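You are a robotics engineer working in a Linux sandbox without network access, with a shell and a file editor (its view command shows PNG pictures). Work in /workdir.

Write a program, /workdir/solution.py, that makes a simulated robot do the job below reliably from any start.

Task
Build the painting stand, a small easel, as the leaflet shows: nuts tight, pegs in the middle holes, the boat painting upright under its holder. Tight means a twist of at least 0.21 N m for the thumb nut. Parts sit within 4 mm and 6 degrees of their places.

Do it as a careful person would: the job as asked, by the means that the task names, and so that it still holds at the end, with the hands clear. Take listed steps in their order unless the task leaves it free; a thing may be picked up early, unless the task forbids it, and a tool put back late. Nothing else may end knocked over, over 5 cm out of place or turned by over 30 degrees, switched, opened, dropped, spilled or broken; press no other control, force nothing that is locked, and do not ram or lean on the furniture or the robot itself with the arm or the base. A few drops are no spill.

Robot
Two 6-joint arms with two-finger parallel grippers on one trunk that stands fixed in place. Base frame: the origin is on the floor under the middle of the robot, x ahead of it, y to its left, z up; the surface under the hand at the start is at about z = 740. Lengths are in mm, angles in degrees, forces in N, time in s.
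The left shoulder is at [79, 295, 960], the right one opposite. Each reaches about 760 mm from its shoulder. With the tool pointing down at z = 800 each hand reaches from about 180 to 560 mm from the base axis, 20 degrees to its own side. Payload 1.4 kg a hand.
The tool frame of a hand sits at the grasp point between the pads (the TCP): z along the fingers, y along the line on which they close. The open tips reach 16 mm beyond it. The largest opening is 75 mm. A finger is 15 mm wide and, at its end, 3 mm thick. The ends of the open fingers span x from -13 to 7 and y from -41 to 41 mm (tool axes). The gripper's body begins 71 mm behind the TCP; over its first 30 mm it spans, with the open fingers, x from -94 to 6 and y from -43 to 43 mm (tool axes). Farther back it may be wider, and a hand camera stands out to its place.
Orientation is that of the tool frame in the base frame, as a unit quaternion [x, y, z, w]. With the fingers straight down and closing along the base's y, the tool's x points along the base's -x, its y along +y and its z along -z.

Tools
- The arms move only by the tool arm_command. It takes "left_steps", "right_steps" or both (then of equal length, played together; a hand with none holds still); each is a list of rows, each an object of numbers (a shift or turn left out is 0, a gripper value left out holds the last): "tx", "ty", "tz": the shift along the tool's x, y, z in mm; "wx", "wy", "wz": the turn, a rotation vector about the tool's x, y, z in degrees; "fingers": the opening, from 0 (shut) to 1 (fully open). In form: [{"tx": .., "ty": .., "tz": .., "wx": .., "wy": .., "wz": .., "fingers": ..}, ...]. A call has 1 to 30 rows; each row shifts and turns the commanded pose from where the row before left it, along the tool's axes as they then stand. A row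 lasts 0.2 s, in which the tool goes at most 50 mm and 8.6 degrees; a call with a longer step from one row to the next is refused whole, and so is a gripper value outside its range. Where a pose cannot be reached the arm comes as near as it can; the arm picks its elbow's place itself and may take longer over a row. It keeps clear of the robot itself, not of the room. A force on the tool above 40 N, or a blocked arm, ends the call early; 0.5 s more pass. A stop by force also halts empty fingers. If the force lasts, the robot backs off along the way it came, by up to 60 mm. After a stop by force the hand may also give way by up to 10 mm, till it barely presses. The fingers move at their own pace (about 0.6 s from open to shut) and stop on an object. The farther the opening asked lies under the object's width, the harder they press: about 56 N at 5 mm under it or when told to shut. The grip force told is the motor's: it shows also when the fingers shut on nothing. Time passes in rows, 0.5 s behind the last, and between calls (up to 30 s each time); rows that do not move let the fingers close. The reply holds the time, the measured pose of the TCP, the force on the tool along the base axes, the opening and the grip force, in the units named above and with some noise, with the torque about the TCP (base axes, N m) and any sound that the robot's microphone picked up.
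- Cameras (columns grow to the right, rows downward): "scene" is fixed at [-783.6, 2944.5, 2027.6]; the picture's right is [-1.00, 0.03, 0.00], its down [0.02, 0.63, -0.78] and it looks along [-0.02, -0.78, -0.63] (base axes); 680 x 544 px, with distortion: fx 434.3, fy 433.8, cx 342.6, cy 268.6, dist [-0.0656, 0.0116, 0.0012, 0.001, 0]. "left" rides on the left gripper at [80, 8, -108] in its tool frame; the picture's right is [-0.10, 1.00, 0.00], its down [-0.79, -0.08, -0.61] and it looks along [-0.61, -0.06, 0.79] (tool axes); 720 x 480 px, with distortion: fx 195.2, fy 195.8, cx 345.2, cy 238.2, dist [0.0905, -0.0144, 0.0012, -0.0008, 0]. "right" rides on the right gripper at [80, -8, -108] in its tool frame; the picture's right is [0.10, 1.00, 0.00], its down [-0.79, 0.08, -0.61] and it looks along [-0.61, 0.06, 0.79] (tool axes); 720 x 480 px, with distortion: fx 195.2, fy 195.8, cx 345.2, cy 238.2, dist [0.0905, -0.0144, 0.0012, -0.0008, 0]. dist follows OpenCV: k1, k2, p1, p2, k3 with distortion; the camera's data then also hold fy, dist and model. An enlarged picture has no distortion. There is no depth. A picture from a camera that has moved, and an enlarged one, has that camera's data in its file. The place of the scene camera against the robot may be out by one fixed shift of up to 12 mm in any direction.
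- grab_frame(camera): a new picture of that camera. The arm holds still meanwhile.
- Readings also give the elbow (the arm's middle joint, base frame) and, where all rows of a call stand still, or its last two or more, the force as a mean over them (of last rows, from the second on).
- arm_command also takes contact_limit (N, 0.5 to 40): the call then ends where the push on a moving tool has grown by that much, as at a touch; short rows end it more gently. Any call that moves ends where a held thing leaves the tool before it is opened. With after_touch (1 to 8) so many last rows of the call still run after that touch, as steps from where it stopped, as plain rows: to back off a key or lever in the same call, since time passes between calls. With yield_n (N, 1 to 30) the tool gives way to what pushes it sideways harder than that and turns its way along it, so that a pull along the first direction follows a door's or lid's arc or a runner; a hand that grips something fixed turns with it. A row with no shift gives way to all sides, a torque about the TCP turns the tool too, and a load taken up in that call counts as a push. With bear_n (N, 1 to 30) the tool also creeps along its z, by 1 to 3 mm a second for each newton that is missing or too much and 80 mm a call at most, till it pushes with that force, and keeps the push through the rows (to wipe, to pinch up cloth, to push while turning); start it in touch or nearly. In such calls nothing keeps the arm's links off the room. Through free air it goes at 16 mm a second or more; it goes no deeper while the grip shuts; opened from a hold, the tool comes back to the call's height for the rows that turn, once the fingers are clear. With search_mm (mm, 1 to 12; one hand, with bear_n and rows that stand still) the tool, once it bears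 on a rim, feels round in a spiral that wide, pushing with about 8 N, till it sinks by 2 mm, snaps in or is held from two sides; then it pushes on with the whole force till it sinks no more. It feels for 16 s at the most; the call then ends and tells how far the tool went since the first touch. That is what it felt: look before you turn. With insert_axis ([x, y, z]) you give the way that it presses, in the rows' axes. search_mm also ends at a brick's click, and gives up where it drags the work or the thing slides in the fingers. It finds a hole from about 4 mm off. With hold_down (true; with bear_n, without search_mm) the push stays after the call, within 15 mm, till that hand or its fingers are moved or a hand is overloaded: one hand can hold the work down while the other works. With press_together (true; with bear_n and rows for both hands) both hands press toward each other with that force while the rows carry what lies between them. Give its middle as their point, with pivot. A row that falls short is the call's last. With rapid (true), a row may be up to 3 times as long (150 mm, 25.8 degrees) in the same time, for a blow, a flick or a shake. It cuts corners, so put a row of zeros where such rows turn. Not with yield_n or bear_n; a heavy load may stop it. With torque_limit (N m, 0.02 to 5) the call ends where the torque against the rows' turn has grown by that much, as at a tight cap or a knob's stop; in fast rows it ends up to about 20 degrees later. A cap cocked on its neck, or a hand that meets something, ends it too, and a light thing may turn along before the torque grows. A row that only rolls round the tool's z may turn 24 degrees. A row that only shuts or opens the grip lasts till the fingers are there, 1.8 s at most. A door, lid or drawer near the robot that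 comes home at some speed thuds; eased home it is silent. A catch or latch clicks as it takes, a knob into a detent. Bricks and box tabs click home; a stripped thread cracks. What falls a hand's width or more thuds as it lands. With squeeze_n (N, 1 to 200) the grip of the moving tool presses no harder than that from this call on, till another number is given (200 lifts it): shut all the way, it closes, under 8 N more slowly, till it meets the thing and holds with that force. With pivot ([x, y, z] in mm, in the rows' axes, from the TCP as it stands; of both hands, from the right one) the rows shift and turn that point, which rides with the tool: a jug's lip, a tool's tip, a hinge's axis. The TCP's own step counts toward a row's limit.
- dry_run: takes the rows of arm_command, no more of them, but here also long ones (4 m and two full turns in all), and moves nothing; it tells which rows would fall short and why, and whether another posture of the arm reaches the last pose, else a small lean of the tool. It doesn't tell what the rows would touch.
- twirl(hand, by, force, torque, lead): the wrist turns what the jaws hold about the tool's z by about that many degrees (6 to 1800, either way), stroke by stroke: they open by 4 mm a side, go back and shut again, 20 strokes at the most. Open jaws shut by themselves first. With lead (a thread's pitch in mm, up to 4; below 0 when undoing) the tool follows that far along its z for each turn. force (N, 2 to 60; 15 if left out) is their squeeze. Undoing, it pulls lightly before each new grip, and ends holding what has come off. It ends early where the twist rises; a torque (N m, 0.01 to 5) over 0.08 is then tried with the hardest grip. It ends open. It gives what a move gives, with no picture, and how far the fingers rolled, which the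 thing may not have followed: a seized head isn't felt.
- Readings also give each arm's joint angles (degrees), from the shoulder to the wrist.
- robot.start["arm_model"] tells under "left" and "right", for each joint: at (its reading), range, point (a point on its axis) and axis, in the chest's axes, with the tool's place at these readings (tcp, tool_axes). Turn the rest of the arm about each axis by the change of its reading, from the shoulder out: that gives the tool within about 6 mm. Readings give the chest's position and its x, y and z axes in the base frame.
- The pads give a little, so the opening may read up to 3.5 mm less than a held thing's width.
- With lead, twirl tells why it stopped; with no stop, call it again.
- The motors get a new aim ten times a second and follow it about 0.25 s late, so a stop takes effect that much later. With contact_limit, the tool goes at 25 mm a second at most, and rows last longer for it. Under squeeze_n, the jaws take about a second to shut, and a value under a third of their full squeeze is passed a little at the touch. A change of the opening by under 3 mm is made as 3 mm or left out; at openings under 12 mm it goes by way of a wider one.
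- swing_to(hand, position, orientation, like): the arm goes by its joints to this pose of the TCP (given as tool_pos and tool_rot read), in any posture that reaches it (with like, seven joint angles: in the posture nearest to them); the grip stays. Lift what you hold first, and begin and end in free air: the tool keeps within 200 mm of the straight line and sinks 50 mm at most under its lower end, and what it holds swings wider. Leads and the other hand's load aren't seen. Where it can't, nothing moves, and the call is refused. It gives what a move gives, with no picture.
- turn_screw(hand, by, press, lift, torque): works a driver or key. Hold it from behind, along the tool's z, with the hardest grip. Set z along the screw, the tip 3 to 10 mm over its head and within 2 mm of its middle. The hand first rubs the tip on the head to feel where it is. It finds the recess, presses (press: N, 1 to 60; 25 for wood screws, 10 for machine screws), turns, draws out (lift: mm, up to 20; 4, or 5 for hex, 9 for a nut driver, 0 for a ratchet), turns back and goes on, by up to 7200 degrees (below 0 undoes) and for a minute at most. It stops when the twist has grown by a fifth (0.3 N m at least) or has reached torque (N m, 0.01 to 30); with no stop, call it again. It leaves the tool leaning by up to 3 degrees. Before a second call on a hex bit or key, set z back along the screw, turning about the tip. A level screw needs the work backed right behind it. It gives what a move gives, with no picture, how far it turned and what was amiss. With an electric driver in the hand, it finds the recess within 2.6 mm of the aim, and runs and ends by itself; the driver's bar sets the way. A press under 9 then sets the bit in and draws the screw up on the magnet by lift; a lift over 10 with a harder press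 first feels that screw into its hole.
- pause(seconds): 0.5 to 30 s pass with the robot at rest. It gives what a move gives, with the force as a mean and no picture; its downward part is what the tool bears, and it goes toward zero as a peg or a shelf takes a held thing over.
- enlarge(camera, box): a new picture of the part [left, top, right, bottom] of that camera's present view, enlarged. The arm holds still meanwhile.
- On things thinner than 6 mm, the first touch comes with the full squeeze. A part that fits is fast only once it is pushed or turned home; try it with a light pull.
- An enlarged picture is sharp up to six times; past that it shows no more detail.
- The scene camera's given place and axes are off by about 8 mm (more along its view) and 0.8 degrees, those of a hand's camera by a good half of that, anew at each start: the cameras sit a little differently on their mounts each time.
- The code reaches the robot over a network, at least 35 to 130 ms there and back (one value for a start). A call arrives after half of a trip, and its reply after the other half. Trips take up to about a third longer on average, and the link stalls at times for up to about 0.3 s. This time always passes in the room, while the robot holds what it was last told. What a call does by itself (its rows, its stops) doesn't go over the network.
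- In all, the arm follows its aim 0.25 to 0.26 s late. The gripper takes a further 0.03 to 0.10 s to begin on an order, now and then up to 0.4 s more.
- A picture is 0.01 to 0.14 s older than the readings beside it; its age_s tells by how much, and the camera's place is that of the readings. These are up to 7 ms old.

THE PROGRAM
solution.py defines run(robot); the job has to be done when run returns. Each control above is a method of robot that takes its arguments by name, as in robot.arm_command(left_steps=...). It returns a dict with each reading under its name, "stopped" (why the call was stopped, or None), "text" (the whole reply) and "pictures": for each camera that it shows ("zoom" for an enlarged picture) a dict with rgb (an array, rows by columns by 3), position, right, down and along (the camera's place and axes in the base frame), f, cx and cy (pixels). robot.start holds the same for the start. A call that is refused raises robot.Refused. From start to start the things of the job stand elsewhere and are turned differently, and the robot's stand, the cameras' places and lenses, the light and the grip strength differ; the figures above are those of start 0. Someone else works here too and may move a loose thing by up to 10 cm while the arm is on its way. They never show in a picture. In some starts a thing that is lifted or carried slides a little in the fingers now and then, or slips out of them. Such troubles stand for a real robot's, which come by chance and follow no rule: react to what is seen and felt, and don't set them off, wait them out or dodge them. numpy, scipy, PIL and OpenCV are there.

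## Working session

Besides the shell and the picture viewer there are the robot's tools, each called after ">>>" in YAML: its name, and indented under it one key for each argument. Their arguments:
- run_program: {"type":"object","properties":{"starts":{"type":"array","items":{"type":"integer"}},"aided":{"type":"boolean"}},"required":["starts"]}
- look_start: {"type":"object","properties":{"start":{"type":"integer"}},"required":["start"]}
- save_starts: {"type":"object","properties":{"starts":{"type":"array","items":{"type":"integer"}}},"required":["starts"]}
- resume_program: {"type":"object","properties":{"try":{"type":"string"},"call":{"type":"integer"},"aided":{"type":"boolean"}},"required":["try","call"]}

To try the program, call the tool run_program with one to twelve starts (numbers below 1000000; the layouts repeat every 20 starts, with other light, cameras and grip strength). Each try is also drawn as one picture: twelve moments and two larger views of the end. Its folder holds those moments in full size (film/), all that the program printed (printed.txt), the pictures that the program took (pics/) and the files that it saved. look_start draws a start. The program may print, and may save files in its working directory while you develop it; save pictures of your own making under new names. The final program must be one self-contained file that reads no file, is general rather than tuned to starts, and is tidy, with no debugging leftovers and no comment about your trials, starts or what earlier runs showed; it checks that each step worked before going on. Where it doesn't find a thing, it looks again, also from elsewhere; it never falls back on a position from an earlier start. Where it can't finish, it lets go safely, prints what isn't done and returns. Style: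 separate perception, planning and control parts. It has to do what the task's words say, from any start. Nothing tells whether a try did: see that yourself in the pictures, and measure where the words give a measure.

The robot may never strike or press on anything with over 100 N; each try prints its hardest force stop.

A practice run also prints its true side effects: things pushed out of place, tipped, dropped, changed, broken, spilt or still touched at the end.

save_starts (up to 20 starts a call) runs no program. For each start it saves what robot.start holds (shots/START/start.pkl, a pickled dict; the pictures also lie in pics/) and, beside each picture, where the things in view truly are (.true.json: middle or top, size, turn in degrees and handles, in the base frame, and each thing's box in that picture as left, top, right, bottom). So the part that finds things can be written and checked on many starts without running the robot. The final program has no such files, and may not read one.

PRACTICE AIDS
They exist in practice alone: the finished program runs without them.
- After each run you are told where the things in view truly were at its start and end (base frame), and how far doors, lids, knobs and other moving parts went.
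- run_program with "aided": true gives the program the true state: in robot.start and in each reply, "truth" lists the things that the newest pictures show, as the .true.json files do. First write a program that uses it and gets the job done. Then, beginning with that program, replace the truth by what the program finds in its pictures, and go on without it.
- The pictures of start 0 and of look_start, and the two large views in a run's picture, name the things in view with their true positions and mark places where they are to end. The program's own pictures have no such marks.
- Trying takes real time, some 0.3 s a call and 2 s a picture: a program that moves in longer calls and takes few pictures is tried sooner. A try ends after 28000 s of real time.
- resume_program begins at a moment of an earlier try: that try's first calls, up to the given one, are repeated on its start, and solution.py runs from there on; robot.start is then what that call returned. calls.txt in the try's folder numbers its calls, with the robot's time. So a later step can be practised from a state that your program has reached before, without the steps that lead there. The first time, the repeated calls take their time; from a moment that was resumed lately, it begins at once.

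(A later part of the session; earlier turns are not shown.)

```bash
cd /workdir; cat src/85_build.py src/90_job.py
```

```text
# =============================================================================
# Control: fitting the parts to the easel
# =============================================================================

SEATED = 2.5                                      # mm that a part may seem to be out and still be home
SNUG, TIGHT = 0.17, 0.31                          # N m beyond the twist of a free nut


class Builder(Worker):
    @property
    def easel(self):
        return self.scene.named("base")[0]

    def way(self, seat):
        return self.easel.pose[:3, :3] @ seat.way

    def tool_at(self, hand, pose):
        """The tool's pose that has the load at this pose on the easel."""
        return self.easel.pose @ pose @ inv(hand.load.place.pose)

    def offset(self, thing, seat, home):
        """Where a part's tips are from home, in the easel's axes."""
        tip = seat.tips.mean(0)
        return apply(inv(self.easel.pose) @ thing.pose @ inv(home), tip) - tip

    def out(self, thing, seat, home):
        """How far a part is still out of its seat."""
        return self.offset(thing, seat, home) @ seat.way

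    def joint(self, thing, seat, out):
        """Points of a part and of the easel near where they meet when it is this far out.
        Both may have given way there since they were last seen."""
        spots = apply(self.easel.pose @ seat.out(out), seat.tips)
        near = []
        for body, mm, degrees in ((self.easel, 1.8, 0.4), (thing, 0.7, 0.2)):
            self.scene.loosen(body, doubt(mm, degrees, inv(body.pose) @ shift(*spots.mean(0))))
            points = apply(body.pose, body.shape.skin)
            points = points[apart(points, 0, spots, 0) < 70]
            near.append(points[::len(points) // 25 + 1])
        return np.vstack(near)

    def glance(self, hand, thing, seat, out):
        """See a part and the easel from where the hand is. Returns whether both showed."""
        return self.scene.sight(hand.picture_of(self.joint(thing, seat, out)), self.easel, thing)

    def watch(self, hand, thing, seat, out, views):
        """See a part and the easel from several sides. Returns how many of the views showed both."""
        points, ways, seen = self.joint(thing, seat, out), [self.way(seat)], 0
        toward = self.easel.pose[:3, :3] @ (self.rng.normal(0, 0.15), -1, 0.9)
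        while seen < views and len(ways) < views + 3:
            shot = self.view(hand, points, toward=toward, distance=max(200.0, np.ptp(seat.tips[:, 0])), unlike=ways)
            if shot is None:
                break
            ways.append(unit(shot.pose[:3, 3] - points.mean(0)))
            seen += self.scene.sight(shot, self.easel, thing)
        return seen

    def set_up(self):
        """Stand the base where both hands can build on it, moving parts aside that are in the way."""
        for _ in range(6):
            (site, *_), (merit, *_) = building_sites(self.scene, self.hands)
            if site_merit(self.scene, self.hands, self.easel.pose[None])[0] > merit - 3:
                return
            blocking = [thing for thing in self.scene.things if thing is not self.easel and beside(site, thing) < CLEAR]
            if not blocking:
                move = self.fetch([self.easel], Goal(site))
                return self.lay_down(move.hand, move.pose)
            move = move_aside(self.scene, self.hands, blocking[0], site)
            if np.isfinite(move.merit):
                self.take(move)
                self.lay_down(move.hand, move.pose)
            else:
                self.drag(blocking[0])
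        raise Trouble("there is no room to build")

    def line_up(self, hand, seat, home, stages):
        tool = self.tool_at(hand, home)
        hand.glide(tool, apply(inv(tool) @ self.easel.pose, seat.tips), self.way(seat), stages)

    def take_aim(self, hand, seat, home, out):
        """Learn how the held part stands to the easel while it is about this far out."""
        seen = 0
        if seat.twist:
            for angle in (-seat.twist, 0):
                self.line_up(hand, seat, home @ turn(Z, angle), (out + 4,))
                seen += self.glance(hand, hand.load, seat, out)
        else:
            self.glance(hand, hand.load, seat, out)
        if not (seen or self.watch(hand.other, hand.load, seat, out, 2)):
            raise Trouble(f"the {seat.kind.name} and its place cannot be seen together")

    def loosens(self, hand, seat, home):
        """Wiggle a part that is stuck; wider and wider if it is well inside. Returns whether it went on."""
        out = self.out(hand.load, seat, home)
        radii = (3, 5, 7) if out < seat.depths[0] - 6 else (2.5,)
        for radius in () if seat.loose or seat.twist or out < SEATED else radii:
            hand.wiggle(self.way(seat), radius)
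            print('    wiggle',radius,self.offset(hand.load,seat,home)@BEAM[:3,:3],round(hand.force@self.way(seat),1)) if VERB[0] else 0
            if self.out(hand.load, seat, home) < out - 2.5:
                return True
        return False

    def slide_in(self, hand, seat, home, until):
        """Push the part in by short steps, setting it straight anew at each one, till it is only
        this far out or goes no farther under the seat's force."""
        step, force, lag = 3.5, 0, hand.lag
        for _ in range(70):
            out = self.out(hand.load, seat, home)
            if out < until + 0.7:
                break
            ahead = [out - depth for depth in (*seat.depths, 0) if depth < out + 5]
            step = min(step, max(min(ahead, default=0) - 2, 3), max(out - until, 2))
            tip = apply(self.easel.pose @ seat.out(out), seat.tips.mean(0))
            hand.press(self.tool_at(hand, seat.out(out - step) @ home), lag + hand.lean(-force * self.way(seat), tip))
            print('   ',self.offset(hand.load,seat,home)@BEAM[:3,:3],force,hand.force@self.easel.pose[:3,:3]@BEAM[:3,:3]) if VERB[0]>1 else 0
            if out - self.out(hand.load, seat, home) > 0.4 * step + 0.3:
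                step, force, lag = min(1.6 * step, 14), max(force - 1, 0), lag if force else hand.lag
            elif force < seat.force:
                step, force = 2, min(force + 2, seat.force)
            elif not self.loosens(hand, seat, home):
                break

    def push(self, hand, seat, home, until):
        """Slide the part in, and look how far it truly is still out."""
        thing = hand.load
        self.slide_in(hand, seat, home, until)
        hand.relax()
        self.check_hold(hand)
        out = max(self.out(thing, seat, home), seat.depths[-1] / 3)
        self.scene.loosen(self.easel, on_table(self.easel.pose, 2, 1))
        if not self.glance(hand, thing, seat, out):
            self.watch(hand.other, thing, seat, out, 1)
        return self.out(thing, seat, home)

    def insert(self, hand, seat, home):
        """Bring the held part home, by way of each place where it meets the easel.
        It is drawn back and aimed anew only as long as it has not gone in there."""
        out, astray = self.out(hand.load, seat, home), False
        for depth, until in zip(seat.depths, [depth + 10 for depth in seat.depths[1:]] + [seat.thread - 5]):
            for attempt in range(6):
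                aim = home
                if out > depth - 5 or astray or seat.loose or seat.twist:
                    if out < depth + 6:
                        self.line_up(hand, seat, home, np.linspace(out, depth + 10, 5)[1:])
                    self.take_aim(hand, seat, home, depth + 5)
                    aside = self.rng.normal(0, 0.3 * attempt, 3)
                    aim = shift(*aside - seat.way * (aside @ seat.way)) @ home
                    self.line_up(hand, seat, aim, (depth + 9, depth + 6, depth + 3))
                else:
                    self.watch(hand.other, hand.load, seat, min(out, depth), 2)
                out = self.push(hand, seat, aim, until)
                astray = until < 10 and np.linalg.norm(self.offset(hand.load, seat, home) - max(out, -2) * seat.way) > 6
                print('  pushed',round(out,1),'astray'*int(astray))
                if not astray and out < max(until, seat.thread) + SEATED + 4 * (until > 10) + 2 * seat.loose:
                    break
            else:
                self.line_up(hand, seat, home, np.linspace(out, seat.depths[0] + 12, 12)[1:])
                raise Trouble(f"the {seat.kind.name} will not go in")

    def nudge(self, hand, seat, pose, mm):
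        """Aim the held part this much farther out, and read the push on it at rest."""
        hand.line(self.tool_at(hand, seat.out(self.out(hand.load, seat, pose) + mm) @ pose), rest=2)
        return hand.force @ self.way(seat)

    def catch_thread(self, hand, seat, home):
        """Turn the held nut while pressing it on its stud. Returns whether it then withstands a light pull."""
        nut = hand.load
        for angle in range(0, seat.twist + 1, 15):
            pose = home @ turn(Z, -angle)
            push = self.nudge(hand, seat, pose, -0.3)
            for _ in range(3 if angle < seat.twist else 0):
                if push < seat.force:
                    push = self.nudge(hand, seat, pose, -1.8)
        hand.relax()
        self.glance(hand, nut, seat, seat.thread)
        pressed = self.out(nut, seat, home)
        for _ in range(3):
            if self.nudge(hand, seat, pose, 3.5) < -5 or self.out(nut, seat, home) > pressed + 4:
                break
        self.glance(hand, nut, seat, seat.thread)
        print('   pull',round(pressed,1),round(self.out(nut, seat, home),1),hand.force @ self.way(seat))
        if self.out(nut, seat, home) > pressed + 2:
            self.line_up(hand, seat, pose, (seat.depths[0] + 6,))
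            return False
        hand.relax()
        self.slide_in(hand, seat, pose, seat.thread - 5)
        return True

    def screw_down(self, hand, seat, home):
        """Start the held nut on its thread, run it down stroke by stroke, and tighten it.
        Returns False if it did not stay on its stud."""
        nut = hand.load
        for attempt in itertools.count():
            if self.catch_thread(hand, seat, home):
                break
            if attempt == 7:
                raise Trouble("the nut does not catch its thread")
            self.insert(hand, seat, home)
        hand.relax()
        self.release(hand)
        seen = self.glance(hand, nut, seat, seat.thread) or self.watch(hand.other, nut, seat, seat.thread, 1)
        if not seen or np.linalg.norm(self.offset(nut, seat, home) - seat.thread * seat.way) > 6:
            return False
        self.park(hand.other)
        tools = strokes(Space(hand, self.scene.bodies(but=(nut,))), self.easel.pose @ home @ shift(z=1))
        if len(tools) < 6:
            raise Trouble("the nut is out of reach")
        free, open_width = [], hand.opening
        for _ in range(int(440 / len(tools))):
            self.regrip(hand, tools, open_width, 25)
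            stopped = hand.play(hand.solve(tools[1:]), torque_limit=SNUG)
            if stopped and self.tighten(hand, seat, tools, open_width, np.median(free or [0.1])):
                hand.grip(open_width)
                return True
            free.append(self.twist(hand, seat))
        raise Trouble("the nut does not get tight")

    def twist(self, hand, seat):
        """The torque in N m against a clockwise turn about a seat's axis."""
        lever = hand.tool()[:3, 3] - apply(self.easel.pose, seat.tips[0])
        return (hand.torque + np.cross(lever / 1000, hand.force)) @ self.way(seat)

    def regrip(self, hand, tools, open_width, squeeze):
        """Open, go back to the start of a stroke, and take hold of the nut again."""
        hand.grip(open_width)
        here = int(np.argmin([gap(hand.tool(), tool)[1] for tool in tools]))
        if gap(hand.tool(), tools[here])[1] > 6:
            hand.line(tools[here])
        hand.play(hand.solve(tools[here::-1]))
        hand.glide(tools[0], [PAD], Z, (0,), within=1.5, tries=1)
        hand.grip(0, squeeze_n=squeeze)
        if abs(hand.width - NUT.size[0]) > 4:
            raise Trouble("the nut is not between the fingers")

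    def tighten(self, hand, seat, tools, open_width, free):
        """Turn on by small steps till the twist is well over what is asked. Returns whether it got there."""
        self.regrip(hand, tools, open_width, 200)
        lead, twists = hand.aim - hand.q, [0.0]
        for a, b in zip(tools[:7], tools[1:]):
            for share in (0.5, 1):
                hand.play([hand.solve(blend(a, b, share)) + lead] * 3)
                twists.append(self.twist(hand, seat) - free)
                if np.mean(twists[-2:]) > TIGHT:
                    break
            if np.mean(twists[-2:]) > TIGHT:
                break
        print('   twists',round(free,2),np.round(twists,2).tolist())
        hand.relax()
        return max(np.convolve(twists, (0.5, 0.5))) > TIGHT - 0.04

    def sits(self, hand, seat, thing, home):
        """Look at a part that was let go. Returns whether it sits in its place."""
        self.scene.put(thing, self.easel.pose @ home, doubt(2.5, 2, shift(*thing.shape.middle)))
        out = seat.depths[-1] / 2
        if not (self.glance(hand, thing, seat, out) or self.watch(hand.other, thing, seat, out, 1)):
            self.scene.lose(thing)
            raise Trouble(f"the {thing.kind.name} has not stayed on the easel")
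        print('result', thing.kind.name, self.offset(thing,seat,home)@BEAM[:3,:3], to_step(inv(self.easel.pose @ home) @ thing.pose)[3:])
        return (abs(self.out(thing, seat, home)) < 3 and gap(self.easel.pose @ home, thing.pose)[1] < 5
                and np.linalg.norm(self.offset(thing, seat, home)) < (3.5 if seat.loose else 7))

    def bring_home(self, move, seat, home):
        """Put the held part in, let it go and look at it. Returns whether the step is done."""
        hand, thing, tight = move.hand, move.thing, False
        tools = [self.tool_at(hand, seat.out(out) @ home) for out in (*np.arange(0, seat.depths[0], 60), seat.depths[0] + 12)]
        hand.bound = hand.solve(np.array([*tools, backed(tools[0], 45)]))
        try:
            self.check_hold(hand)
            self.insert(hand, seat, home)
            move.pick = move.tool = inv(thing.place.pose)
            tight = seat.twist and self.screw_down(hand, seat, home)
        except Slipped as slip:
            print("Trouble:", slip)
        if hand.load:
            self.release(hand)
        hand.line(backed(hand.tool(), 45))
        hand.bound = ()
        sits = self.sits(hand, seat, thing, seat.pose if seat.loose else home)
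        return tight if seat.twist else sits

    def fit(self, seat):
        """Bring a part to its seat and see that it sits there; from then on it is one with the easel."""
        move = self.fetch(self.scene.named(seat.kind.name), seat.goal(self.easel.pose))
        home = inv(self.easel.pose) @ move.pose @ turn(Z, seat.twist)
        self.go(move.hand, move.hand.solve(self.tool_at(move.hand, shift(*seat.entry) @ home)))
        for attempt in itertools.count():
            if self.bring_home(move, seat, home):
                break
            if attempt == 4:
                raise Trouble(f"the {seat.kind.name} does not sit in its place")
            self.seize(move)
        self.scene.remove(move.thing)
        self.easel.shape = self.easel.shape.joined(move.thing.shape, seat.pose if seat.loose else home)

    def recover(self):
        """Empty the hands, make sure of where the easel stands, and find what is lost."""
        self.stand_back()
        for easel in self.scene.named("base"):
            hand = self.hands[int(easel.middle[1] < 0)]
            shot = self.view(hand, easel.corners[::4], toward=easel.pose[:3, :3] @ (0, -0.6, 1), distance=360)
            if shot and not self.scene.sight(shot, easel):
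                self.scene.lose(easel)
        while self.scene.lost:
            self.search(self.scene.lost[0])


# =============================================================================
# The job
# =============================================================================

def persist(builder, step, remedy, attempts):
    """Do a step, with a remedy after each trouble. Returns whether it got done."""
    for attempt in range(attempts):
        try:
            if attempt or builder.scene.lost:
                remedy()
            step()
            return True
        except (Trouble, builder.robot.Refused) as trouble:
            print("Trouble:", trouble)
    return False


def run(robot):
    builder = Builder(robot)
    steps = [("finding the parts", builder.survey), ("base", builder.set_up),
             *((name, functools.partial(builder.fit, seat)) for name, seat in SEATS.items())]
    while steps and persist(builder, steps[0][1], builder.recover, 7):
        steps.pop(0)
    if not persist(builder, builder.stand_back, lambda: None, 3):
        print("The hands could not be brought clear.")
    print("Not done: " + ", ".join(name for name, _ in steps) if steps else "The stand is built.")
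```

```bash
cd /workdir; cat src/20_kit.py src/64_steps.py src/80_skills.py
```

```text
# =============================================================================
# The kit. A part's x is the easel's width, its -y the front and its z is up.
# =============================================================================

TABLE = 740.0
BEAM = shift(0, -9.3, 65.4) @ turn(X, -8)        # the top of the base's beam; the easel's own axes
FRONT = turn(X, 90)                              # a face that looks to the front
DOWN = turn(Y, 180)
SPAN, SOCKET_DEPTH = 100.0, 40.0


def stick(width, depth, levels):
    """A bar along z; levels are (z, how much narrower it is there on each side)."""
    return Solid(np.vstack([oblong(width - 2 * less, depth - 2 * less) + z * Z for z, less in levels]))


def both(solid):
    return [solid, Solid(solid.corners * (-1, 1, 1), solid.tone)]


BASE = Shape(
    [*both(box((85, 115), (-110, 110), (3, 19.7))),
     box((-85, 85), (-102.9, -75.2), (6, 16.8), "dark"), box((-85, 85), (70.2, 100.5), (5.1, 16.4)),
     box((-125, 125), (-20.2, 20.2), (-51.5, 0), at=BEAM)],
    [(oblong(24, 18), BEAM @ shift(-SPAN, -0.5)), (oblong(24, 18), BEAM @ shift(SPAN, -0.5)),
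     (oblong(30, 12), BEAM @ shift(0, -0.5))])
UPRIGHT = Shape([stick(24, 18, [(0, 1.5), (2.5, 0), (190, 0)]), rod(2.9, (190, 211), "steel", 12)],
                [(ring(4.1, 12), turn(Z, face) @ shift(0, -9, z) @ FRONT) for z in (50, 75, 100) for face in (0, 180)])
RAIL = Shape([box((-118, 118), (-12, 12), (0, 14))],
             [(ring(4.7, 12), shift(x, 0, 14)) for x in (-SPAN, SPAN)] + [(oblong(30.5, 13.6), shift(z=14))])
NUT = Shape([rod(14, (4, 14), "brass", 20), rod(8, (0, 4), "brass", 12)], [(ring(3, 12), shift(z=14))])
MAST = Shape([stick(30, 12, [(0, 3), (6, 0), (304, 0), (310, 3)])])
PEG = Shape([rod(10, (0, 11.6)), rod(6.1, (11.6, 58)), rod(4.1, (58, 75), sides=12)])
LEDGE = Shape([box((-125, 125), (-22, 22), (8, 20)), box((-125, 125), (-22, -17), (20, 29), "dark"),
               box((-125, 125), (-5.8, -1), (20, 23.7)),
               *both(box((81.7, 92.8), (-21, 14.7), (0, 8))), *both(box((107.5, 119), (-21, 14.7), (0, 8)))])
PAINTING = Shape([box((-65, 65), (-8, 8), (0, 180), "canvas")])
HOLDER = Shape([box((-28, 28), (-26, 26), (7, 22.6)), box((-28, 28), (-26, -21), (0, 7), "dark"),
                box((-28, 28), (21, 26), (0, 7))], [(oblong(31, 12.6), shift(0, 11, 22.6))])
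PEG_REST = Shape([box((-50, 50), (-18, 18), (0, 11.5), "dark"),
                  *(rib for x in (21.4, 36.6) for rib in both(box((x, x + 3), (-18, 18), (11.5, 17.8), "dark")))])
PAINTING_REST = Shape([box((-50, 50), (-40, 40), (0, 5.5), "dark"),
                       *(box((-50, 50), (9.5 * s, 20.5 * s), (5.5, 30), "dark") for s in (-1, 1))])
LEAFLET = Shape([Solid([(x, y, z) for x in (-210, 210) for y, z in ((-96, 0), (38, 265), (96, 0))], "paper")])

LYING = turn(X, -90)                             # the length along y, the front up
ROUND = [turn(Z, angle) for angle in range(0, 360, 30)]
RACKED = [shift(x, -32.3, 18) @ LYING for x in (-30.5, 30.5)]


class Kind:
    """A sort of part: its shape, the turns in which it can rest on the table, the poses that bring
    it onto itself, and the height of the rest on which it comes, if any."""

    def __init__(self, name, shape, turns=(np.eye(4),), alike=(np.eye(4),), raised=0.0):
        self.name, self.shape, self.alike, self.raised = name, shape, list(alike), raised
        self.rests = []
        for turned in turns:
            corners = apply(turned, shape.corners)
            self.rests.append(shift(*-(corners.min(0) + np.ptp(corners, axis=0) * (0.5, 0.5, 0))) @ turned)
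        self.rests[0] = shift(z=raised) @ self.rests[0]

    def period(self, rest):
        """After what turn on the table it looks the same again."""
        turns = [about(rest, same) for same in self.alike]
        return min(round(heading(T[:3, 0])) % 360 or 360 for T in turns if T[2, 2] > 0.99)


def lying(*rolls):
    return [LYING @ turn(Z, roll) for roll in rolls]


KINDS = {kind.name: kind for kind in (
    Kind("base", BASE),
    Kind("leaflet", LEAFLET),
    Kind("painting", PAINTING, [np.eye(4)] * 2, raised=6),
    Kind("painting rest", PAINTING_REST, alike=ROUND[::6]),
    Kind("mast", MAST, lying(0, 90), [a @ b for a in ROUND[::6] for b in (np.eye(4), shift(z=310) @ DOWN)]),
    Kind("ledge", LEDGE, [turn(X, angle) for angle in (0, 90, -90, 170)]),
    Kind("rail", RAIL, [turn(X, 0), turn(X, 90)], ROUND[::6]),
    Kind("upright", UPRIGHT, lying(0, 90), ROUND[::6]),
    Kind("holder", HOLDER, [turn(X, 0), DOWN, turn(X, 90), turn(X, -90), turn(Y, 90), turn(Y, -90)]),
    Kind("peg rack", PEG_REST.joined(PEG, RACKED[0]).joined(PEG, RACKED[1])),
    Kind("peg rest", PEG_REST, alike=ROUND[::6]),
    Kind("peg", PEG, [LYING, turn(X, -95.3)], ROUND, raised=8),
    Kind("nut", NUT, [turn(X, 0), DOWN], ROUND))}


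# =============================================================================
# Planning: where each part belongs, in the easel's own axes
# =============================================================================

class Seat:
    """A part's place on the easel. It goes in against the way, pushed with up to force. The points in
    tips lead; they meet the easel when the part is still as far out as depths tells. A loose part is only
    laid on, coming from the front. A part that is screwed on gets its first twist as it comes, and stays
    out by what the thread has yet to draw."""

    def __init__(self, kind, pose, way, tips, depths, force, loose=False, leans=(0,), twist=0, thread=0.0):
        self.kind, self.pose, self.way = KINDS[kind], BEAM @ pose, BEAM[:3, :3] @ way
        self.tips, self.depths, self.force = apply(self.pose, np.reshape(tips, (-1, 3))), depths, force
        self.loose, self.leans, self.twist, self.thread = loose, leans, twist, thread
        self.entry = self.way * (depths[0] + 12) - 12 * loose * BEAM[:3, 1]

    def goal(self, easel):
        poses = [easel @ self.pose @ turn(X, lean) @ same for lean in self.leans for same in self.kind.alike]
        merits = np.repeat(-0.1 * np.abs(self.leans), len(self.kind.alike))
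        return Goal(poses, easel[:3, :3] @ self.entry, merits, self.twist)

    def out(self, mm):
        return shift(*self.way * mm)


UPRIGHT_TOP = 190 - SOCKET_DEPTH
HOLE = 75 - SOCKET_DEPTH
ENDS = [(-SPAN, 0, 0), (SPAN, 0, 0)]
SIDES = {"left": -SPAN, "right": SPAN}
SEATS = {
    **{f"{side} upright": Seat("upright", shift(x, -0.5, -SOCKET_DEPTH), Z, (0, 0, 0), [SOCKET_DEPTH], 6) for side, x in SIDES.items()},
    "rail": Seat("rail", shift(0, -0.5, UPRIGHT_TOP), Z, ENDS, [21], 5),
    **{f"{side} nut": Seat("nut", shift(x, -0.5, UPRIGHT_TOP + 14), Z, (0, 0, 0), [7], 4, twist=60, thread=5.7) for side, x in SIDES.items()},
    "mast": Seat("mast", shift(0, -0.5, -SOCKET_DEPTH), Z, (0, 0, 0), [UPRIGHT_TOP + 14 + SOCKET_DEPTH, SOCKET_DEPTH], 6),
    **{f"{side} peg": Seat("peg", shift(x, -67.5, HOLE) @ LYING, -Y, 75 * Z, [17], 4) for side, x in SIDES.items()},
    "ledge": Seat("ledge", shift(0, -32.5, HOLE - 1.9), Z, ENDS, [12], 3, loose=True, leans=(0, 4, 8)),
    "painting": Seat("painting", shift(0, -20.5, HOLE + 18.1), Z, [(-65, 0, 0), (65, 0, 0)], [9], 3, loose=True),
    "holder": Seat("holder", shift(0, -11.5, HOLE + 191.1), Z, (0, 11, 7), [37], 4)}


# =============================================================================
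# Control: looking, taking and laying down
# =============================================================================

FINGER_BOX, WIDE_BOX = (200, 170, 490, 330), (130, 0, 570, 290)
PARKED = ((270, 400, 1000), 8, 0)
SURVEY = [PARKED, ((420, 380, 1050), 0, 27), ((400, 130, 1050), -12, 25), ((290, 110, 1015), -22, 14), ((260, 170, 1000), -8, -2)]
PATCHES = [np.array((x, y)) for x in (270, 460, 640) for y in range(-480, 481, 240)]


def stance(hand, position, yaw, pitch):
    """The posture for a tool pose that is given for the left hand, mirrored for the right one."""
    return joints(hand.side, tool_pose(np.multiply(position, (1, hand.side, 1)), hand.side * yaw, pitch))


class Worker:
    """Both hands, with what they know of the table."""

    def __init__(self, robot):
        self.robot = robot
        at_rest = robot.pause(seconds=1.0)
        self.hands = [Hand(robot, name, at_rest) for name in SIDE]
        self.hands[0].other, self.hands[1].other = self.hands[::-1]
        self.scene = Scene(self.hands)
        self.rng = np.random.default_rng(0)

    def space(self, hand):
        return Space(hand, self.scene.obstacles(but=(hand.load,)), load_points(hand))

    def go(self, hand, q, opening=None):
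        """Bring a hand to a posture round all that is known; the other one makes way if it has to."""
        narrow = min(hand.width, WIDEST if opening is None else opening)
        if Space(hand, []).room(q, narrow)[0] < MARGIN and hand.other.load is None:
            self.park(hand.other)
        path = self.space(hand).path(hand.q, q, narrow, self.rng)
        if path is None:
            raise Trouble(f"the {hand.name} hand has no free way")
        if hand.travel(path, opening if opening == narrow else None):
            raise Trouble(f"the {hand.name} hand met something on its way")
        if opening is not None and opening > narrow:
            hand.grip(opening)

    def park(self, hand):
        q = stance(hand, *PARKED)
        if np.abs(q - hand.q).max() > 3:
            path = self.space(hand).path(hand.q, q, hand.width, self.rng)
            if path is None or hand.travel(path):
                raise Trouble(f"the {hand.name} hand cannot get clear")

    def survey(self):
        """Look the table over from well above it; find the kit and learn the arms' errors."""
        for hand in self.hands:
            self.scene.see_fingers(hand.picture(FINGER_BOX))
        for hand in sorted(self.hands, key=lambda hand: -abs(hand.tool()[1, 3])):
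            hand.travel([stance(hand, *PARKED)])
        shots = []
        for aside in ((0, 0, 0), (-30, 50, 0), (10, -50, 0)):
            for hand in self.hands:
                for position, yaw, pitch in SURVEY:
                    hand.travel([stance(hand, np.add(position, aside), yaw, pitch)])
                    shots.append(hand.picture(WIDE_BOX))
                hand.travel([stance(hand, *PARKED)])
            if self.scene.find_base(shots):
                return self.scene.find_rest(shots)
        raise Trouble("the base is not to be seen")

    def view(self, hand, points, **wishes):
        """Go where the hand's camera sees these points, and take a picture."""
        blinds = [*self.scene.bodies(), (TRUNK, hand.stand())] + [(shape, hand.other.tool()) for shape in gripper(round(hand.other.width))]
        space = self.space(hand)
        for q in space.viewpoints(points, blinds=blinds, **wishes)[:4]:
            path = space.path(hand.q, q, hand.width, self.rng)
            if path is not None:
                if hand.travel(path):
                    raise Trouble(f"the {hand.name} hand met something on its way")
                return hand.picture_of(points, 35)
        return None

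    def search(self, thing):
        """Look for a lost thing from new viewpoints: where it was last, and then all over the table."""
        last, shots = thing.middle[:2], []
        for spot in [last, last, *sorted(PATCHES, key=lambda spot: np.linalg.norm(spot - last))]:
            hand, middle = self.hands[int(spot[1] < 0)], np.r_[spot, TABLE + 5]
            self.park(hand.other)
            shot = self.view(hand, middle + ring(70 + thing.shape.size.max() / 3, 8), distance=290 + 0.7 * thing.height,
                             unlike=[unit(shot.pose[:3, 3] - middle) for shot in shots[-1:]])
            if shot:
                shot.blinds = [(tall.shape, tall.pose) for tall in self.scene.things if tall.height]
                shots.append(shot)
                if len(shots) > 1 and self.scene.find_lost(thing, shots):
                    return
        raise Trouble(f"the {thing.kind.name} is not to be found")

    def confirm(self, hand, thing):
        """Make sure that a thing lies on the table where it is believed to, unless the robot itself hides it."""
        shot = hand.picture_of(thing.corners)
        if len(Outline(shot, thing.shape, thing.pose, shot.robot).pixels) < 30:
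            return
        self.scene.loosen(thing, doubt((2.5, 2.5, 1), (0.3, 0.3, 2), inv(thing.pose) @ shift(*thing.middle)))
        if not (self.scene.sight(shot, thing) and self.scene.lies_there(shot, thing)):
            self.scene.lose(thing)
            raise Trouble(f"the {thing.kind.name} is not where it was")

    def seize(self, move):
        """Go in from just before a thing, and shut the fingers on it."""
        hand, thing = move.hand, move.thing
        tool = thing.pose @ move.pick
        hand.glide(tool, [PAD], unit(Z - tool[:3, 2]), (18, 5, 0), within=1.0, tries=2)
        hand.grip(0, squeeze_n=200)
        if not -5 < hand.width - move.width < 3:
            hand.grip(move.opening)
            raise Trouble(f"the grip on the {thing.kind.name} is amiss")
        slid = (inv(tool) @ hand.tool())[:3, 3] * (1, 0, 1)
        hold = inv(move.tool @ shift(*slid))
        self.scene.put(thing, hold, doubt((1.2, 0.4, 1.2), (1, 2, 1), inv(hold) @ shift(*PAD)), hand)
        hand.load, hand.span, hand.slipped = thing, hand.width, False

    def take(self, move):
        hand, thing = move.hand, move.thing
        self.park(hand.other)
        self.go(hand, hand.solve(backed(thing.pose @ move.pick, 45)), move.opening)
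        self.confirm(hand, thing)
        self.seize(move)
        hand.line(raised(hand.tool(), 45))
        self.check_hold(hand)

    def check_hold(self, hand):
        """Make sure that the load is still held, and see how it sits in the fingers."""
        thing = hand.load
        if not hand.holds:
            raise Slipped(f"the {thing.kind.name} has slipped out of the fingers")
        self.scene.loosen(thing, in_fingers(thing, 2.5, 3))
        return self.scene.sight(hand.picture_of(thing.corners), thing)

    def release(self, hand, wider=11):
        """Open the fingers; the load stays where it is believed to be."""
        thing = hand.load
        self.scene.put(thing, thing.pose, doubt(2.5, 2.5, shift(*thing.shape.middle)))
        hand.load = None
        hand.grip(min(hand.span + wider, WIDEST))

    def lay_down(self, hand, pose):
        thing = hand.load
        self.go(hand, hand.solve(raised(pose, 40) @ inv(thing.place.pose)))
        self.check_hold(hand)
        tool = pose @ inv(thing.place.pose)
        hand.glide(tool, [PAD], Z, (15, 6), tries=0)
        hand.line(raised(tool, -2), 4)
        hand.relax()
        self.release(hand, 16)
        hand.line(backed(hand.tool(), 45))
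        self.scene.put(thing, pose, on_table(pose, 3, 3))
        self.confirm(hand, thing)

    def put_away(self, hand):
        """Lay the load down on any free spot, whichever way up the grasp allows."""
        thing = hand.load
        space = Space(hand, self.scene.bodies(but=(thing,)), other=False)
        for rest in thing.kind.rests[bool(thing.kind.raised):]:
            poses = [pose @ same for pose, _ in stops_for(self.scene, thing, rest) for same in thing.kind.alike]
            (merit,), (best,) = Goal(poses).merit(space, inv(thing.place.pose)[None], [hand.span])
            if np.isfinite(merit):
                return self.lay_down(hand, poses[best])
        raise Trouble(f"there is no spot for the {thing.kind.name}")

    def drag(self, thing):
        """Draw a thing along the table with shut fingers, to where it is easier to take."""
        plan = drags(self.scene, self.hands, thing)
        if plan is None:
            raise Trouble(f"no grasp brings the {thing.kind.name} to its place")
        hand, touch, way = plan
        self.park(hand.other)
        self.go(hand, hand.solve(raised(thing.pose @ touch, 30)), 0)
        self.confirm(hand, thing)
        tool, tip = thing.pose @ touch, np.r_[thing.middle[:2], thing.corners[:, 2].max()]
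        hand.glide(tool, [PAD], Z, (12, 4, 0), within=1.5, tries=2)
        lag = hand.lag
        for share in np.linspace(0, 1, 7):
            force = 4.5 * (0.5 * unit(way) * (share > 0) - Z)
            hand.press(shift(*way * share - 2 * Z) @ tool, lag + hand.lean(force, tip + way * share))
        hand.relax()
        hand.line(raised(hand.tool(), 35))
        pose = shift(*way) @ thing.pose
        self.scene.put(thing, pose, on_table(pose, 8, 6))
        self.confirm(hand, thing)

    def fetch(self, things, goal):
        """Take one of these things so that it can be brought to the goal. If need be,
        it is first drawn nearer or laid down once more. Returns the move that is under way."""
        for _ in range(6):
            move = next_move(self.scene, self.hands, things, goal)
            if np.isfinite(move.merit):
                self.take(move)
                if move.last:
                    return move
                self.lay_down(move.hand, move.pose)
                things = [move.thing]
            else:
                self.drag(min(things, key=lambda thing: thing.middle[0]))
        raise Trouble(f"no grasp brings the {things[0].kind.name} to its place")

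    def stand_back(self):
        """Empty the hands and bring them clear."""
        for hand in self.hands:
            hand.relax()
            hand.bound = ()
            if hand.holds:
                self.put_away(hand)
            elif hand.load:
                self.scene.lose(hand.load)
                hand.load = None
            self.park(hand)
```

```bash
cd /workdir; cat src/50_scene.py src/46_find.py src/42_fit.py
```

```text
# =============================================================================
# Perception: the things on the table and in the hands
# =============================================================================

def row_of(xs, y):
    return np.c_[xs, np.full(len(xs), y)]


PAINTING_SIGNS = [("dark", 30, row_of((-40, -15, 15, 40), -15), True), ("dark", 5, row_of((-40, 0, 40), -34), True),
                  ("dark", 5, row_of((-40, 0, 40), -47), False), ("paper", 160, row_of((-50, -20, 10), -8), True),
                  *(("sea", 42, row_of((46 * s, 52 * s, 58 * s), -8), True) for s in (-1, 1)),
                  *(("sea", 42, row_of((72 * s, 76 * s), -8), False) for s in (-1, 1))]
LEAFLET_SIGNS = [*(("paper", z, row_of(np.arange(160, 205, 11) * s, z * 0.36 - 96), True) for s in (-1, 1) for z in (12, 60)),
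                 *(("paper", 0, row_of(np.arange(20, 205, 36) * s, -106), False) for s in (-1, 1)),
                 *(("paper", 12, row_of((220 * s, 226 * s), -94), False) for s in (-1, 1))]
KIT = ["painting", "mast", "upright", "upright", "rail", "ledge", "peg rack", "holder", "nut", "nut"]


@functools.lru_cache(maxsize=None)
def signs(kind, rest):
    special = {"painting": PAINTING_SIGNS, "leaflet": LEAFLET_SIGNS}
    return special.get(kind.name) or signature(kind.shape, kind.rests[rest])


def on_table(pose, mm, degrees):
    """The covariance of a part that is known to rest on the table, though not quite where."""
    return doubt((mm, mm, 0.3), (0.15, 0.15, degrees), inv(pose) @ shift(*pose[:2, 3], TABLE))


def in_fingers(thing, mm, degrees):
    """The covariance of a held part that may have slid and turned between the pads."""
    return doubt((mm, 0.2, mm), (0.4, degrees, 0.4), inv(thing.place.pose) @ shift(*PAD))


class Thing:
    def __init__(self, kind, pose, covariance):
        self.kind, self.shape = kind, kind.shape
        self.place = Place(pose, covariance)

    @property
    def pose(self):
        return self.place.carrier.tool() @ self.place.pose if self.place.carrier else self.place.pose

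    @property
    def middle(self):
        return apply(self.pose, self.shape.middle)

    @property
    def corners(self):
        return apply(self.pose, self.shape.corners)

    @property
    def height(self):
        """How high it stands on the table, if it is one of the tall things."""
        return self.shape.size[2] if self.kind.name in ("base", "painting", "leaflet") else 0

    @property
    def slotted(self):
        """Whether this is the painting, standing in the slot of its rest."""
        return self.kind.name == "painting" and self.pose[2, 3] > TABLE + 3


class Scene:
    def __init__(self, arms):
        self.estimator = Estimator(arms)
        self.things, self.lost, self.table_rim = [], [], None

    def named(self, name):
        return [thing for thing in self.things if thing.kind.name == name]

    def bodies(self, but=()):
        return [(thing.shape, thing.pose) for thing in self.things if thing not in but]

    def obstacles(self, but=()):
        """The bodies, and the room in which a lost thing that is tall may now stand."""
        return self.bodies(but) + [(Shape([box((-170, 170), (-170, 170), (0, thing.height + 6))]), shift(*thing.middle[:2], TABLE))
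                                   for thing in self.lost if thing.height]

    def add(self, thing):
        self.things.append(thing)
        self.estimator.track(thing.place)

    def remove(self, thing):
        self.things.remove(thing)
        self.estimator.forget(thing.place)

    def lose(self, thing):
        """A thing is not where it was believed to be; it has to be looked for."""
        self.put(thing, thing.pose, doubt(0, 0))
        self.remove(thing)
        self.lost.append(thing)

    def put(self, thing, pose, covariance, carrier=None):
        self.estimator.forget(thing.place)
        thing.place = Place(pose, covariance, carrier)
        self.estimator.track(thing.place)

    def loosen(self, thing, covariance):
        """It may have shifted by so much since it was last seen."""
        self.estimator.loosen(thing.place, covariance)

    def see_fingers(self, shot):
        """Learn from a picture of its own fingers how a camera sits."""
        fit = fit_part(shot, gripper(shot.widths[shot.arm])[0], shot.tools[shot.arm], doubt(4, 0.8))
        if fit.found > 0.4:
            self.estimator.update(shot, {Place(np.eye(4), doubt(0, 0), shot.arm): fit})

    def fit(self, shot, thing, wider=0):
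        shot.refresh()
        covariance = self.estimator.expected(shot, thing.place) + doubt(0.5, 0.3, shift(*thing.shape.middle)) + wider
        others = [(other.shape, other.place.pose_in(shot)) for other in self.things if other is not thing]
        return fit_part(shot, thing.shape, thing.place.pose_in(shot), covariance, shot.robot + others)

    def sight(self, shot, *things, least=0.4):
        """Correct the places of things by a picture; one that does not show where due is sought
        a little farther off. Returns whether the picture shows them all."""
        fits = {}
        for thing in things:
            fit = self.fit(shot, thing)
            enough = least - 0.1 * min(fit.count / 400, 1)
            if fit.count >= 40 and fit.found < enough:
                wider = in_fingers(thing, 7, 5) if thing.place.carrier else doubt(7, 3, shift(*thing.shape.middle))
                refit = self.fit(shot, thing, wider)
                if refit.count >= 40 and refit.found > max(enough + 0.05, fit.found + 0.15):
                    self.loosen(thing, wider)
                    fit = refit
            if fit.count >= 12 and fit.found >= enough:
                fits[thing.place] = fit
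        if fits:
            self.estimator.update(shot, fits)
        return len(fits) == len(things)

    def best_shots(self, shots, thing):
        """Those of the shots that show most of a thing, the largest picture of it first."""
        worth = {}
        for shot in shots:
            points = apply(thing.pose, thing.shape.skin)
            pixels = shot.project(points)
            shown = cv2.remap(shot.materials["open"], pixels[None].astype(np.float32), None, cv2.INTER_LINEAR).mean()
            if shown > 0.5:
                worth[shot] = shown ** 2 * shot.f[0] / np.linalg.norm(points.mean(0) - shot.pose[:3, 3])
        return sorted(worth, key=worth.get, reverse=True)

    def crowds(self, thing):
        """Whether a thing would lie inside one that is known."""
        inner = apply(thing.pose, (thing.shape.skin + thing.shape.middle) / 2)
        return any((other.shape.distance(apply(inv(other.pose), inner), 5) < 1).mean() > 0.15 for other in self.things)

    def find(self, chart, kind, rests=(0,), mm=3.0, tries=4):
        """The likeliest thing of this kind in the chart that is not yet known, or None."""
        guesses = [(score, pose @ kind.rests[rest]) for rest in rests
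                   for score, pose in chart.candidates(signs(kind, rest), kind.period(kind.rests[rest]))]
        guesses.sort(key=lambda guess: -guess[0])
        things = [(score, Thing(kind, pose, on_table(pose, mm, 4))) for score, pose in guesses if score > 0.2]
        things = list(itertools.islice(((score, thing) for score, thing in things
                                        if not self.crowds(thing) and self.best_shots(chart.views, thing)), tries))
        best, most = None, 0.45
        for score, thing in things:
            if score > 0.55 * things[0][0]:
                fits = [self.fit(shot, thing) for shot in self.best_shots(chart.views, thing)[:2]]
                found = np.mean([fit.found for fit in fits])
                if found > 0.35 and (2 * found + score) / 3 > most:
                    best, most = thing, (2 * found + score) / 3
        return best

    def adopt(self, thing, shots):
        """Take in a thing that was found. Parts and the rests on which they come count as things of their own."""
        self.add(thing)
        for shot in self.best_shots(shots, thing):
            self.sight(shot, thing, least=0.5)
        parts = []
        if thing.kind.name == "peg rack":
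            self.remove(thing)
            parts = [("peg rest", thing.pose), *(("peg", thing.pose @ pose) for pose in RACKED)]
        if thing.slotted:
            for rest in self.named("painting rest"):
                self.remove(rest)
            parts = [("painting rest", thing.pose @ inv(thing.kind.rests[0]))]
        for name, pose in parts:
            self.add(Thing(KINDS[name], pose, on_table(pose, 1.5, 2)))

    def find_base(self, shots):
        """Find the base in the shot that shows it best, and learn the arms' errors from all shots of it."""
        kind = KINDS["base"]
        charts = [Chart([shot], (160, -400), (760, 400)) for shot in shots]
        for chart in sorted(charts, key=lambda chart: -chart.candidates(signs(kind, 0), count=1)[0][0]):
            base, first = self.find(chart, kind, mm=8), chart.views[0]
            if base:
                self.add(base)
                self.loosen(base, on_table(base.pose, 25, 4))
                for shot in sorted(self.best_shots(shots, base), key=lambda shot: (shot is not first, shot.arm is not first.arm)):
                    self.sight(shot, base, least=0.5)
                return base
        return None

    def find_rest(self, shots):
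        """Find the leaflet, the other parts and the rim of the table."""
        leaflet = self.find(Chart(shots, (90, -560), (930, 560)), KINDS["leaflet"])
        if leaflet:
            self.adopt(leaflet, shots)
        for name in KIT:
            thing = self.find(Chart(shots), KINDS[name])
            if thing:
                self.adopt(thing, shots)
            else:
                self.lost.append(Thing(KINDS[name], self.named("base")[0].pose, doubt(0, 0)))
        chart = Chart(shots)
        self.table_rim = ConvexHull(chart.grid[ndimage.binary_opening(chart.layer("table", 0) > 0.7, iterations=4)]).equations

    def find_lost(self, thing, shots):
        """Find a lost thing, whichever way up it lies. Returns whether the shots show it."""
        found = self.find(Chart(shots), thing.kind, range(len(thing.kind.rests)))
        if found:
            thing.place = found.place
            self.lost.remove(thing)
            self.adopt(thing, shots)
        return found is not None

    def inland(self, points):
        """How far inside the table's rim the outermost of these points lies."""
        return -(points[..., :2] @ self.table_rim[:, :2].T + self.table_rim[:, 2]).max((-1, -2))

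    def lies_there(self, shot, thing):
        """Whether the colours in a shot leave no doubt that a thing lies where it is believed to."""
        rests = thing.kind.rests
        if thing.kind.name == "painting":                         # its edge, from which it is taken, has no colours
            return True
        rest = max(range(len(rests)), key=lambda k: max(
            (thing.pose @ same)[2, :3] @ rests[k][2, :3] - abs((thing.pose @ same)[2, 3] - TABLE - rests[k][2, 3]) / 100
            for same in thing.kind.alike))
        same = max(thing.kind.alike, key=lambda same: (thing.pose @ same)[2, :3] @ rests[rest][2, :3])
        spot, reach = thing.pose @ same @ inv(rests[rest]), thing.shape.size.max() / 2 + 30
        shot.refresh()
        chart = Chart([shot], spot[:2, 3] - reach, spot[:2, 3] + reach, unseen=1.0)
        return chart.score(signs(thing.kind, rest), spot) > 0.3


# =============================================================================
# Perception: finding parts anywhere on the table
# =============================================================================

def materials(view, bodies):
    """How likely each pixel is to show each material, judged against the table's colour;
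    "open" is where these (shape, pose) bodies do not hide the view."""
    tones = cv2.GaussianBlur(view.tones, (0, 0), 1.0)
    coarse = tones[2::4, 2::4]
    pixels = np.dstack(np.meshgrid(np.arange(coarse.shape[1]), np.arange(coarse.shape[0]))) * 4 + 2
    hidden = np.isfinite(trace(bodies, view.pose[:3, 3], view.rays(pixels))[0]).reshape(coarse.shape[:2])
    yellow = coarse[..., 1] + coarse[..., 2] / 2
    table = np.median(coarse[yellow > np.percentile(yellow, 92) - 0.4], axis=0)
    odds = {}
    for name in ("wood", "dark", "brass", "table", "paper", "sea"):
        miss = (tones - table - np.subtract(TONES[name], TONES["table"]).astype(np.float32)) / SPREAD_OF_TONES
        odds[name] = (1 + (miss * miss).sum(2) / 4) ** -4
    total = sum(odds.values())
    shown = ~ndimage.binary_dilation(hidden, iterations=2)
    odds["timber"] = odds["wood"] + odds["dark"]
    return {"open": cv2.resize(shown.astype(np.float32), tuple(view.size)), **{name: odds[name] / total for name in odds}}


def signature(shape, rest):
    """Groups of probes (material, height, points, inside) that tell a resting part from above."""
    corners = apply(rest, shape.corners)[:, :2]
    middle, half = (corners.max(0) + corners.min(0)) / 2, np.ptp(corners, axis=0) / 2
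    grid = middle + np.dstack(np.meshgrid(*(np.arange(-(h // 2) - 6, h // 2 + 7) * 2 for h in half), indexing="ij"))
    eye = np.r_[middle, 1e5]
    share, solid, _ = shape.cast(apply(inv(rest), eye), (np.c_[grid.reshape(-1, 2), np.zeros(grid.size // 2)] - eye) @ rest[:3, :3])
    hit = np.isfinite(share).reshape(grid.shape[:2])
    height = np.where(hit, 1e5 * (1 - share.reshape(hit.shape)), 0)
    tone = np.array([body.tone for body in shape.solids], object)[solid].reshape(hit.shape)
    pale = "timber" if (tone[hit] == "dark").any() else "brass" if (tone[hit] == "brass").any() else "wood"
    apart, nearest = ndimage.distance_transform_edt(~hit, 2, return_indices=True)
    level = np.round(height[tuple(nearest)] / 5) * 5
    inner = hit & (tone != "steel") & (ndimage.maximum_filter(height, 3) - ndimage.minimum_filter(height, 3) < 6)
    zone = np.trunc((grid - middle) / (half - np.minimum(12, half / 2.5))).clip(-1, 1)
    zone = np.where(half > 20, zone, zone * ~hit[..., None])
    groups = {}
    for cell in zip(*np.nonzero(inner | (np.abs(apart - 7) < 1.5))):
        material = "dark" if hit[cell] and tone[cell] == "dark" else pale
        if hit[cell] or np.abs(zone[cell]).sum() < 2 or half.min() > 20:
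            groups.setdefault((material, level[cell], bool(hit[cell]), *zone[cell]), []).append(grid[cell])
    return [(material, z, np.array(points)[np.linspace(0, len(points) - 1, 2 + min(len(points) // 30, 4)).astype(int)], inside)
            for (material, z, inside, *_), points in groups.items() if len(points) > 3]


def agreement(probes, shares):
    """One score from how well each group of probes is borne out; the worst groups count most."""
    lacks = [[1 / (0.1 + share) for probe, share in zip(probes, shares) if probe[3] == inside] for inside in (True, False)]
    return math.prod(len(lack) / sum(lack) - 0.1 for lack in lacks)


class Chart:
    """What some views show of each material at any height, laid out over the table."""

    PITCH = 3.0

    def __init__(self, views, low=(90, -660), high=(930, 720), unseen=0.3):
        self.views, self.low, self.unseen = views, np.array(low, float), unseen
        for view in views:
            view.refresh()
        self.grid = np.dstack(np.meshgrid(*(np.arange(a, b, self.PITCH) for a, b in zip(low, high)), indexing="ij"))
        self.levels, self.layers = {}, {}

    def level(self, view, z):
        """The pixels in which a view shows the cells at this height, and how well."""
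        if (view, z) not in self.levels:
            points = np.dstack([self.grid, np.full(self.grid.shape[:2], TABLE + z)])
            pixels = view.project(points).astype(np.float32)
            rays = view.pose[:3, 3] - points
            weight = 400 ** 2 * np.maximum(rays[..., 2], 60) / np.linalg.norm(rays, axis=2) ** 3
            self.levels[view, z] = pixels, cv2.remap(view.materials["open"], pixels, None, cv2.INTER_LINEAR) * weight
        return self.levels[view, z]

    def layer(self, material, z, inside=True):
        """How likely each cell is to hold this material at that height or, not inside, to be clear of it."""
        if (material, z, inside) not in self.layers:
            total, weights = self.unseen * 0.03, 0.03
            for view in self.views:
                pixels, weight = self.level(view, z)
                seen = cv2.remap(view.materials[material], pixels, None, cv2.INTER_LINEAR)
                if not inside:
                    below, known = self.level(view, 0)
                    seen = 1 - np.minimum(seen, cv2.remap(view.materials[material], below, None, cv2.INTER_LINEAR) + (known == 0))
                total, weights = total + seen * weight, weights + weight
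            self.layers[material, z, inside] = (total / weights).astype(np.float32)
        return self.layers[material, z, inside]

    def score(self, probes, spot):
        """How well a signature is borne out at one pose on the table."""
        return agreement(probes, [
            ndimage.map_coordinates(self.layer(material, z, inside), ((points @ spot[:2, :2].T + spot[:2, 3] - self.low) / self.PITCH).T,
                                    order=1, mode="nearest").mean() for material, z, points, inside in probes])

    def candidates(self, probes, period=360, count=25):
        """The best places for a signature, best first: (score, pose on the table)."""
        radius = max(np.linalg.norm(points, axis=1).max() for _, _, points, _ in probes)
        pad, (rows, cols) = int(radius / self.PITCH) + 2, self.grid.shape[:2]
        layers = [np.pad(self.layer(material, z, inside), pad, constant_values=0.3) for material, z, _, inside in probes]
        yaws = np.linspace(0, period, math.ceil(period / np.clip(600 / radius, 4, 15)), endpoint=False)
        scores = np.zeros((len(yaws), rows, cols), np.float32)
        for score, yaw in zip(scores, yaws):
            groups = [np.round(points @ turn(Z, yaw)[:2, :2].T / self.PITCH).astype(int) + pad for _, _, points, _ in probes]
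            score[:] = agreement(probes, [sum(layer[i:i + rows, j:j + cols] for i, j in cells) / len(cells)
                                          for layer, cells in zip(layers, groups)])
        found = []
        for _ in range(count):
            k, i, j = np.unravel_index(scores.argmax(), scores.shape)
            found.append((float(scores[k, i, j]), shift(*self.grid[i, j], TABLE) @ turn(Z, yaws[k])))
            n = int(np.clip(radius / 3, 15, 33) / self.PITCH)
            scores[np.abs(wrap(yaws - yaws[k], period)) < 45, max(i - n, 0):i + n + 1, max(j - n, 0):j + n + 1] = 0
        return found


class Fit:
    """A part's pose as a picture tells it. information is about steps of the pose in its own
    frame; found is the share of the due edge points that the picture shows."""

    def __init__(self, pose, information, found, count):
        self.pose, self.information, self.found, self.count = pose, information, found, count


def carry(T):
    """The matrix that tells a small step of a frame as a step of its parent frame."""
    R = T[:3, :3]
    return np.block([[R, math.radians(1) * cross_matrix(T[:3, 3]) @ R], [np.zeros((3, 3)), R]])


def doubt(mm, degrees, axes=np.eye(4)):
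    """The covariance of a pose that is unsure by so much along and about the axes of a frame."""
    sigma = np.r_[np.broadcast_to(mm, 3), np.broadcast_to(degrees, 3)]
    return carry(axes) @ np.diag(sigma ** 2.0) @ carry(axes).T


def polish(view, shape, pose, expected, covariance, others, reaches):
    """Draw the part's edges onto the nearest fitting ones of the picture."""
    stiffness = np.linalg.inv(covariance)
    fit = Fit(pose, np.zeros((6, 6)), 0.0, 0)
    for reach in reaches:
        outline = Outline(view, shape, pose, others)
        if len(outline.pixels) < 8:
            break
        offsets, weights = outline.peaks(reach)
        slopes = np.stack([((view.project(apply(pose @ from_step(nudge), outline.local)) - outline.pixels)
                            * outline.normal).sum(1) for nudge in np.eye(6) * 0.02], 1) / 0.02
        strayed = to_step(inv(expected) @ pose)
        finest = max(0.8, reach / 8, 0.3 * view.f[0] / np.linalg.norm(apply(pose, outline.local) - view.pose[:3, 3], axis=1).mean())
        step = np.zeros(6)
        for width in np.geomspace(reach / 2, finest, 8):
            misses = offsets - (slopes @ step)[:, None]
            belief = weights * np.exp(-0.5 * (misses / width) ** 2)
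            support = belief.max(1)
            belief /= belief.sum(1, keepdims=True) + 0.15
            belief *= outline.share[:, None] / width ** 2
            information = slopes.T * belief.sum(1) @ slopes
            step = np.linalg.solve(information + stiffness,
                                   slopes.T @ (belief * offsets).sum(1) - stiffness @ strayed)
        pose = pose @ from_step(step)
        due = np.clip(np.linalg.norm(outline.step, axis=1) / 2.5, 0.2, 1) * outline.share ** 0.7
        fit = Fit(pose, information, float(support @ due / due.sum()), len(support))
    return fit


def slides(view, shape, pose, others, reach, count):
    """The poses, slid across the picture by up to reach pixels, whose outlines lie best on edges."""
    outline = Outline(view, shape, pose, others, spacing=9.0)
    if len(outline.pixels) < 8:
        return []
    coarse = max(1.5, reach / 14)
    tones = cv2.resize(view.tones / CONTRAST.astype(np.float32), None, fx=1 / coarse, fy=1 / coarse,
                       interpolation=cv2.INTER_AREA)
    n = int(reach / coarse) + 1
    slopes = [np.pad(cv2.Sobel(tones, -1, dx, 1 - dx) / 4, ((n + 1,) * 2, (n + 1,) * 2, (0, 0))) for dx in (1, 0)]
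    score = np.zeros((2 * n + 1, 2 * n + 1))
    for (u, v), normal, step in zip(((outline.pixels + 0.5) / coarse).astype(int) + 1, outline.normal, outline.step):
        patch = np.s_[v:v + 2 * n + 1, u:u + 2 * n + 1]
        due = np.linalg.norm(step)
        seen = (slopes[0][patch] * normal[0] + slopes[1][patch] * normal[1]) @ (step / due)
        score += np.tanh(np.maximum(seen, -0.3 * seen) / 1.5) * min(due / 2.5, 1)
    rows, cols = np.nonzero(score == ndimage.maximum_filter(score, 3))
    centre = apply(pose, outline.local.mean(0))
    pixel = view.project(centre)
    depth = (centre - view.pose[:3, 3]) @ view.pose[:3, 2]
    poses = []
    for k in np.argsort(-score[rows, cols])[:count]:
        here, there = view.rays([pixel, pixel + (np.array([cols[k], rows[k]]) - n) * coarse])
        poses.append(shift(*(there - here) * depth) @ pose)
    return poses


def fit_part(view, shape, expected, covariance, others=()):
    """The best fit of a part near its expected pose; covariance tells how near."""
    spread = np.sqrt(np.linalg.eigvalsh((carry(shift(*-shape.middle)) @ covariance
                                         @ carry(shift(*-shape.middle)).T)[:3, :3])[-1])
    distance = np.linalg.norm(apply(expected, shape.middle) - view.pose[:3, 3])
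    reach = float(np.clip(2.5 * spread * view.f[0] / distance, 4, 110))
    starts = [expected] + (slides(view, shape, expected, others, reach, 3) if reach > 6 else [])
    first = int(np.clip(reach / 2, 5, 16))
    stiffness = np.linalg.inv(covariance)

    def merit(fit):
        strayed = to_step(inv(expected) @ fit.pose)
        return fit.found - 0.003 * strayed @ stiffness @ strayed

    best = max((polish(view, shape, start, expected, covariance, others, (first, 5)) for start in starts), key=merit)
    return polish(view, shape, best.pose, expected, covariance, others, (4, 3))
```

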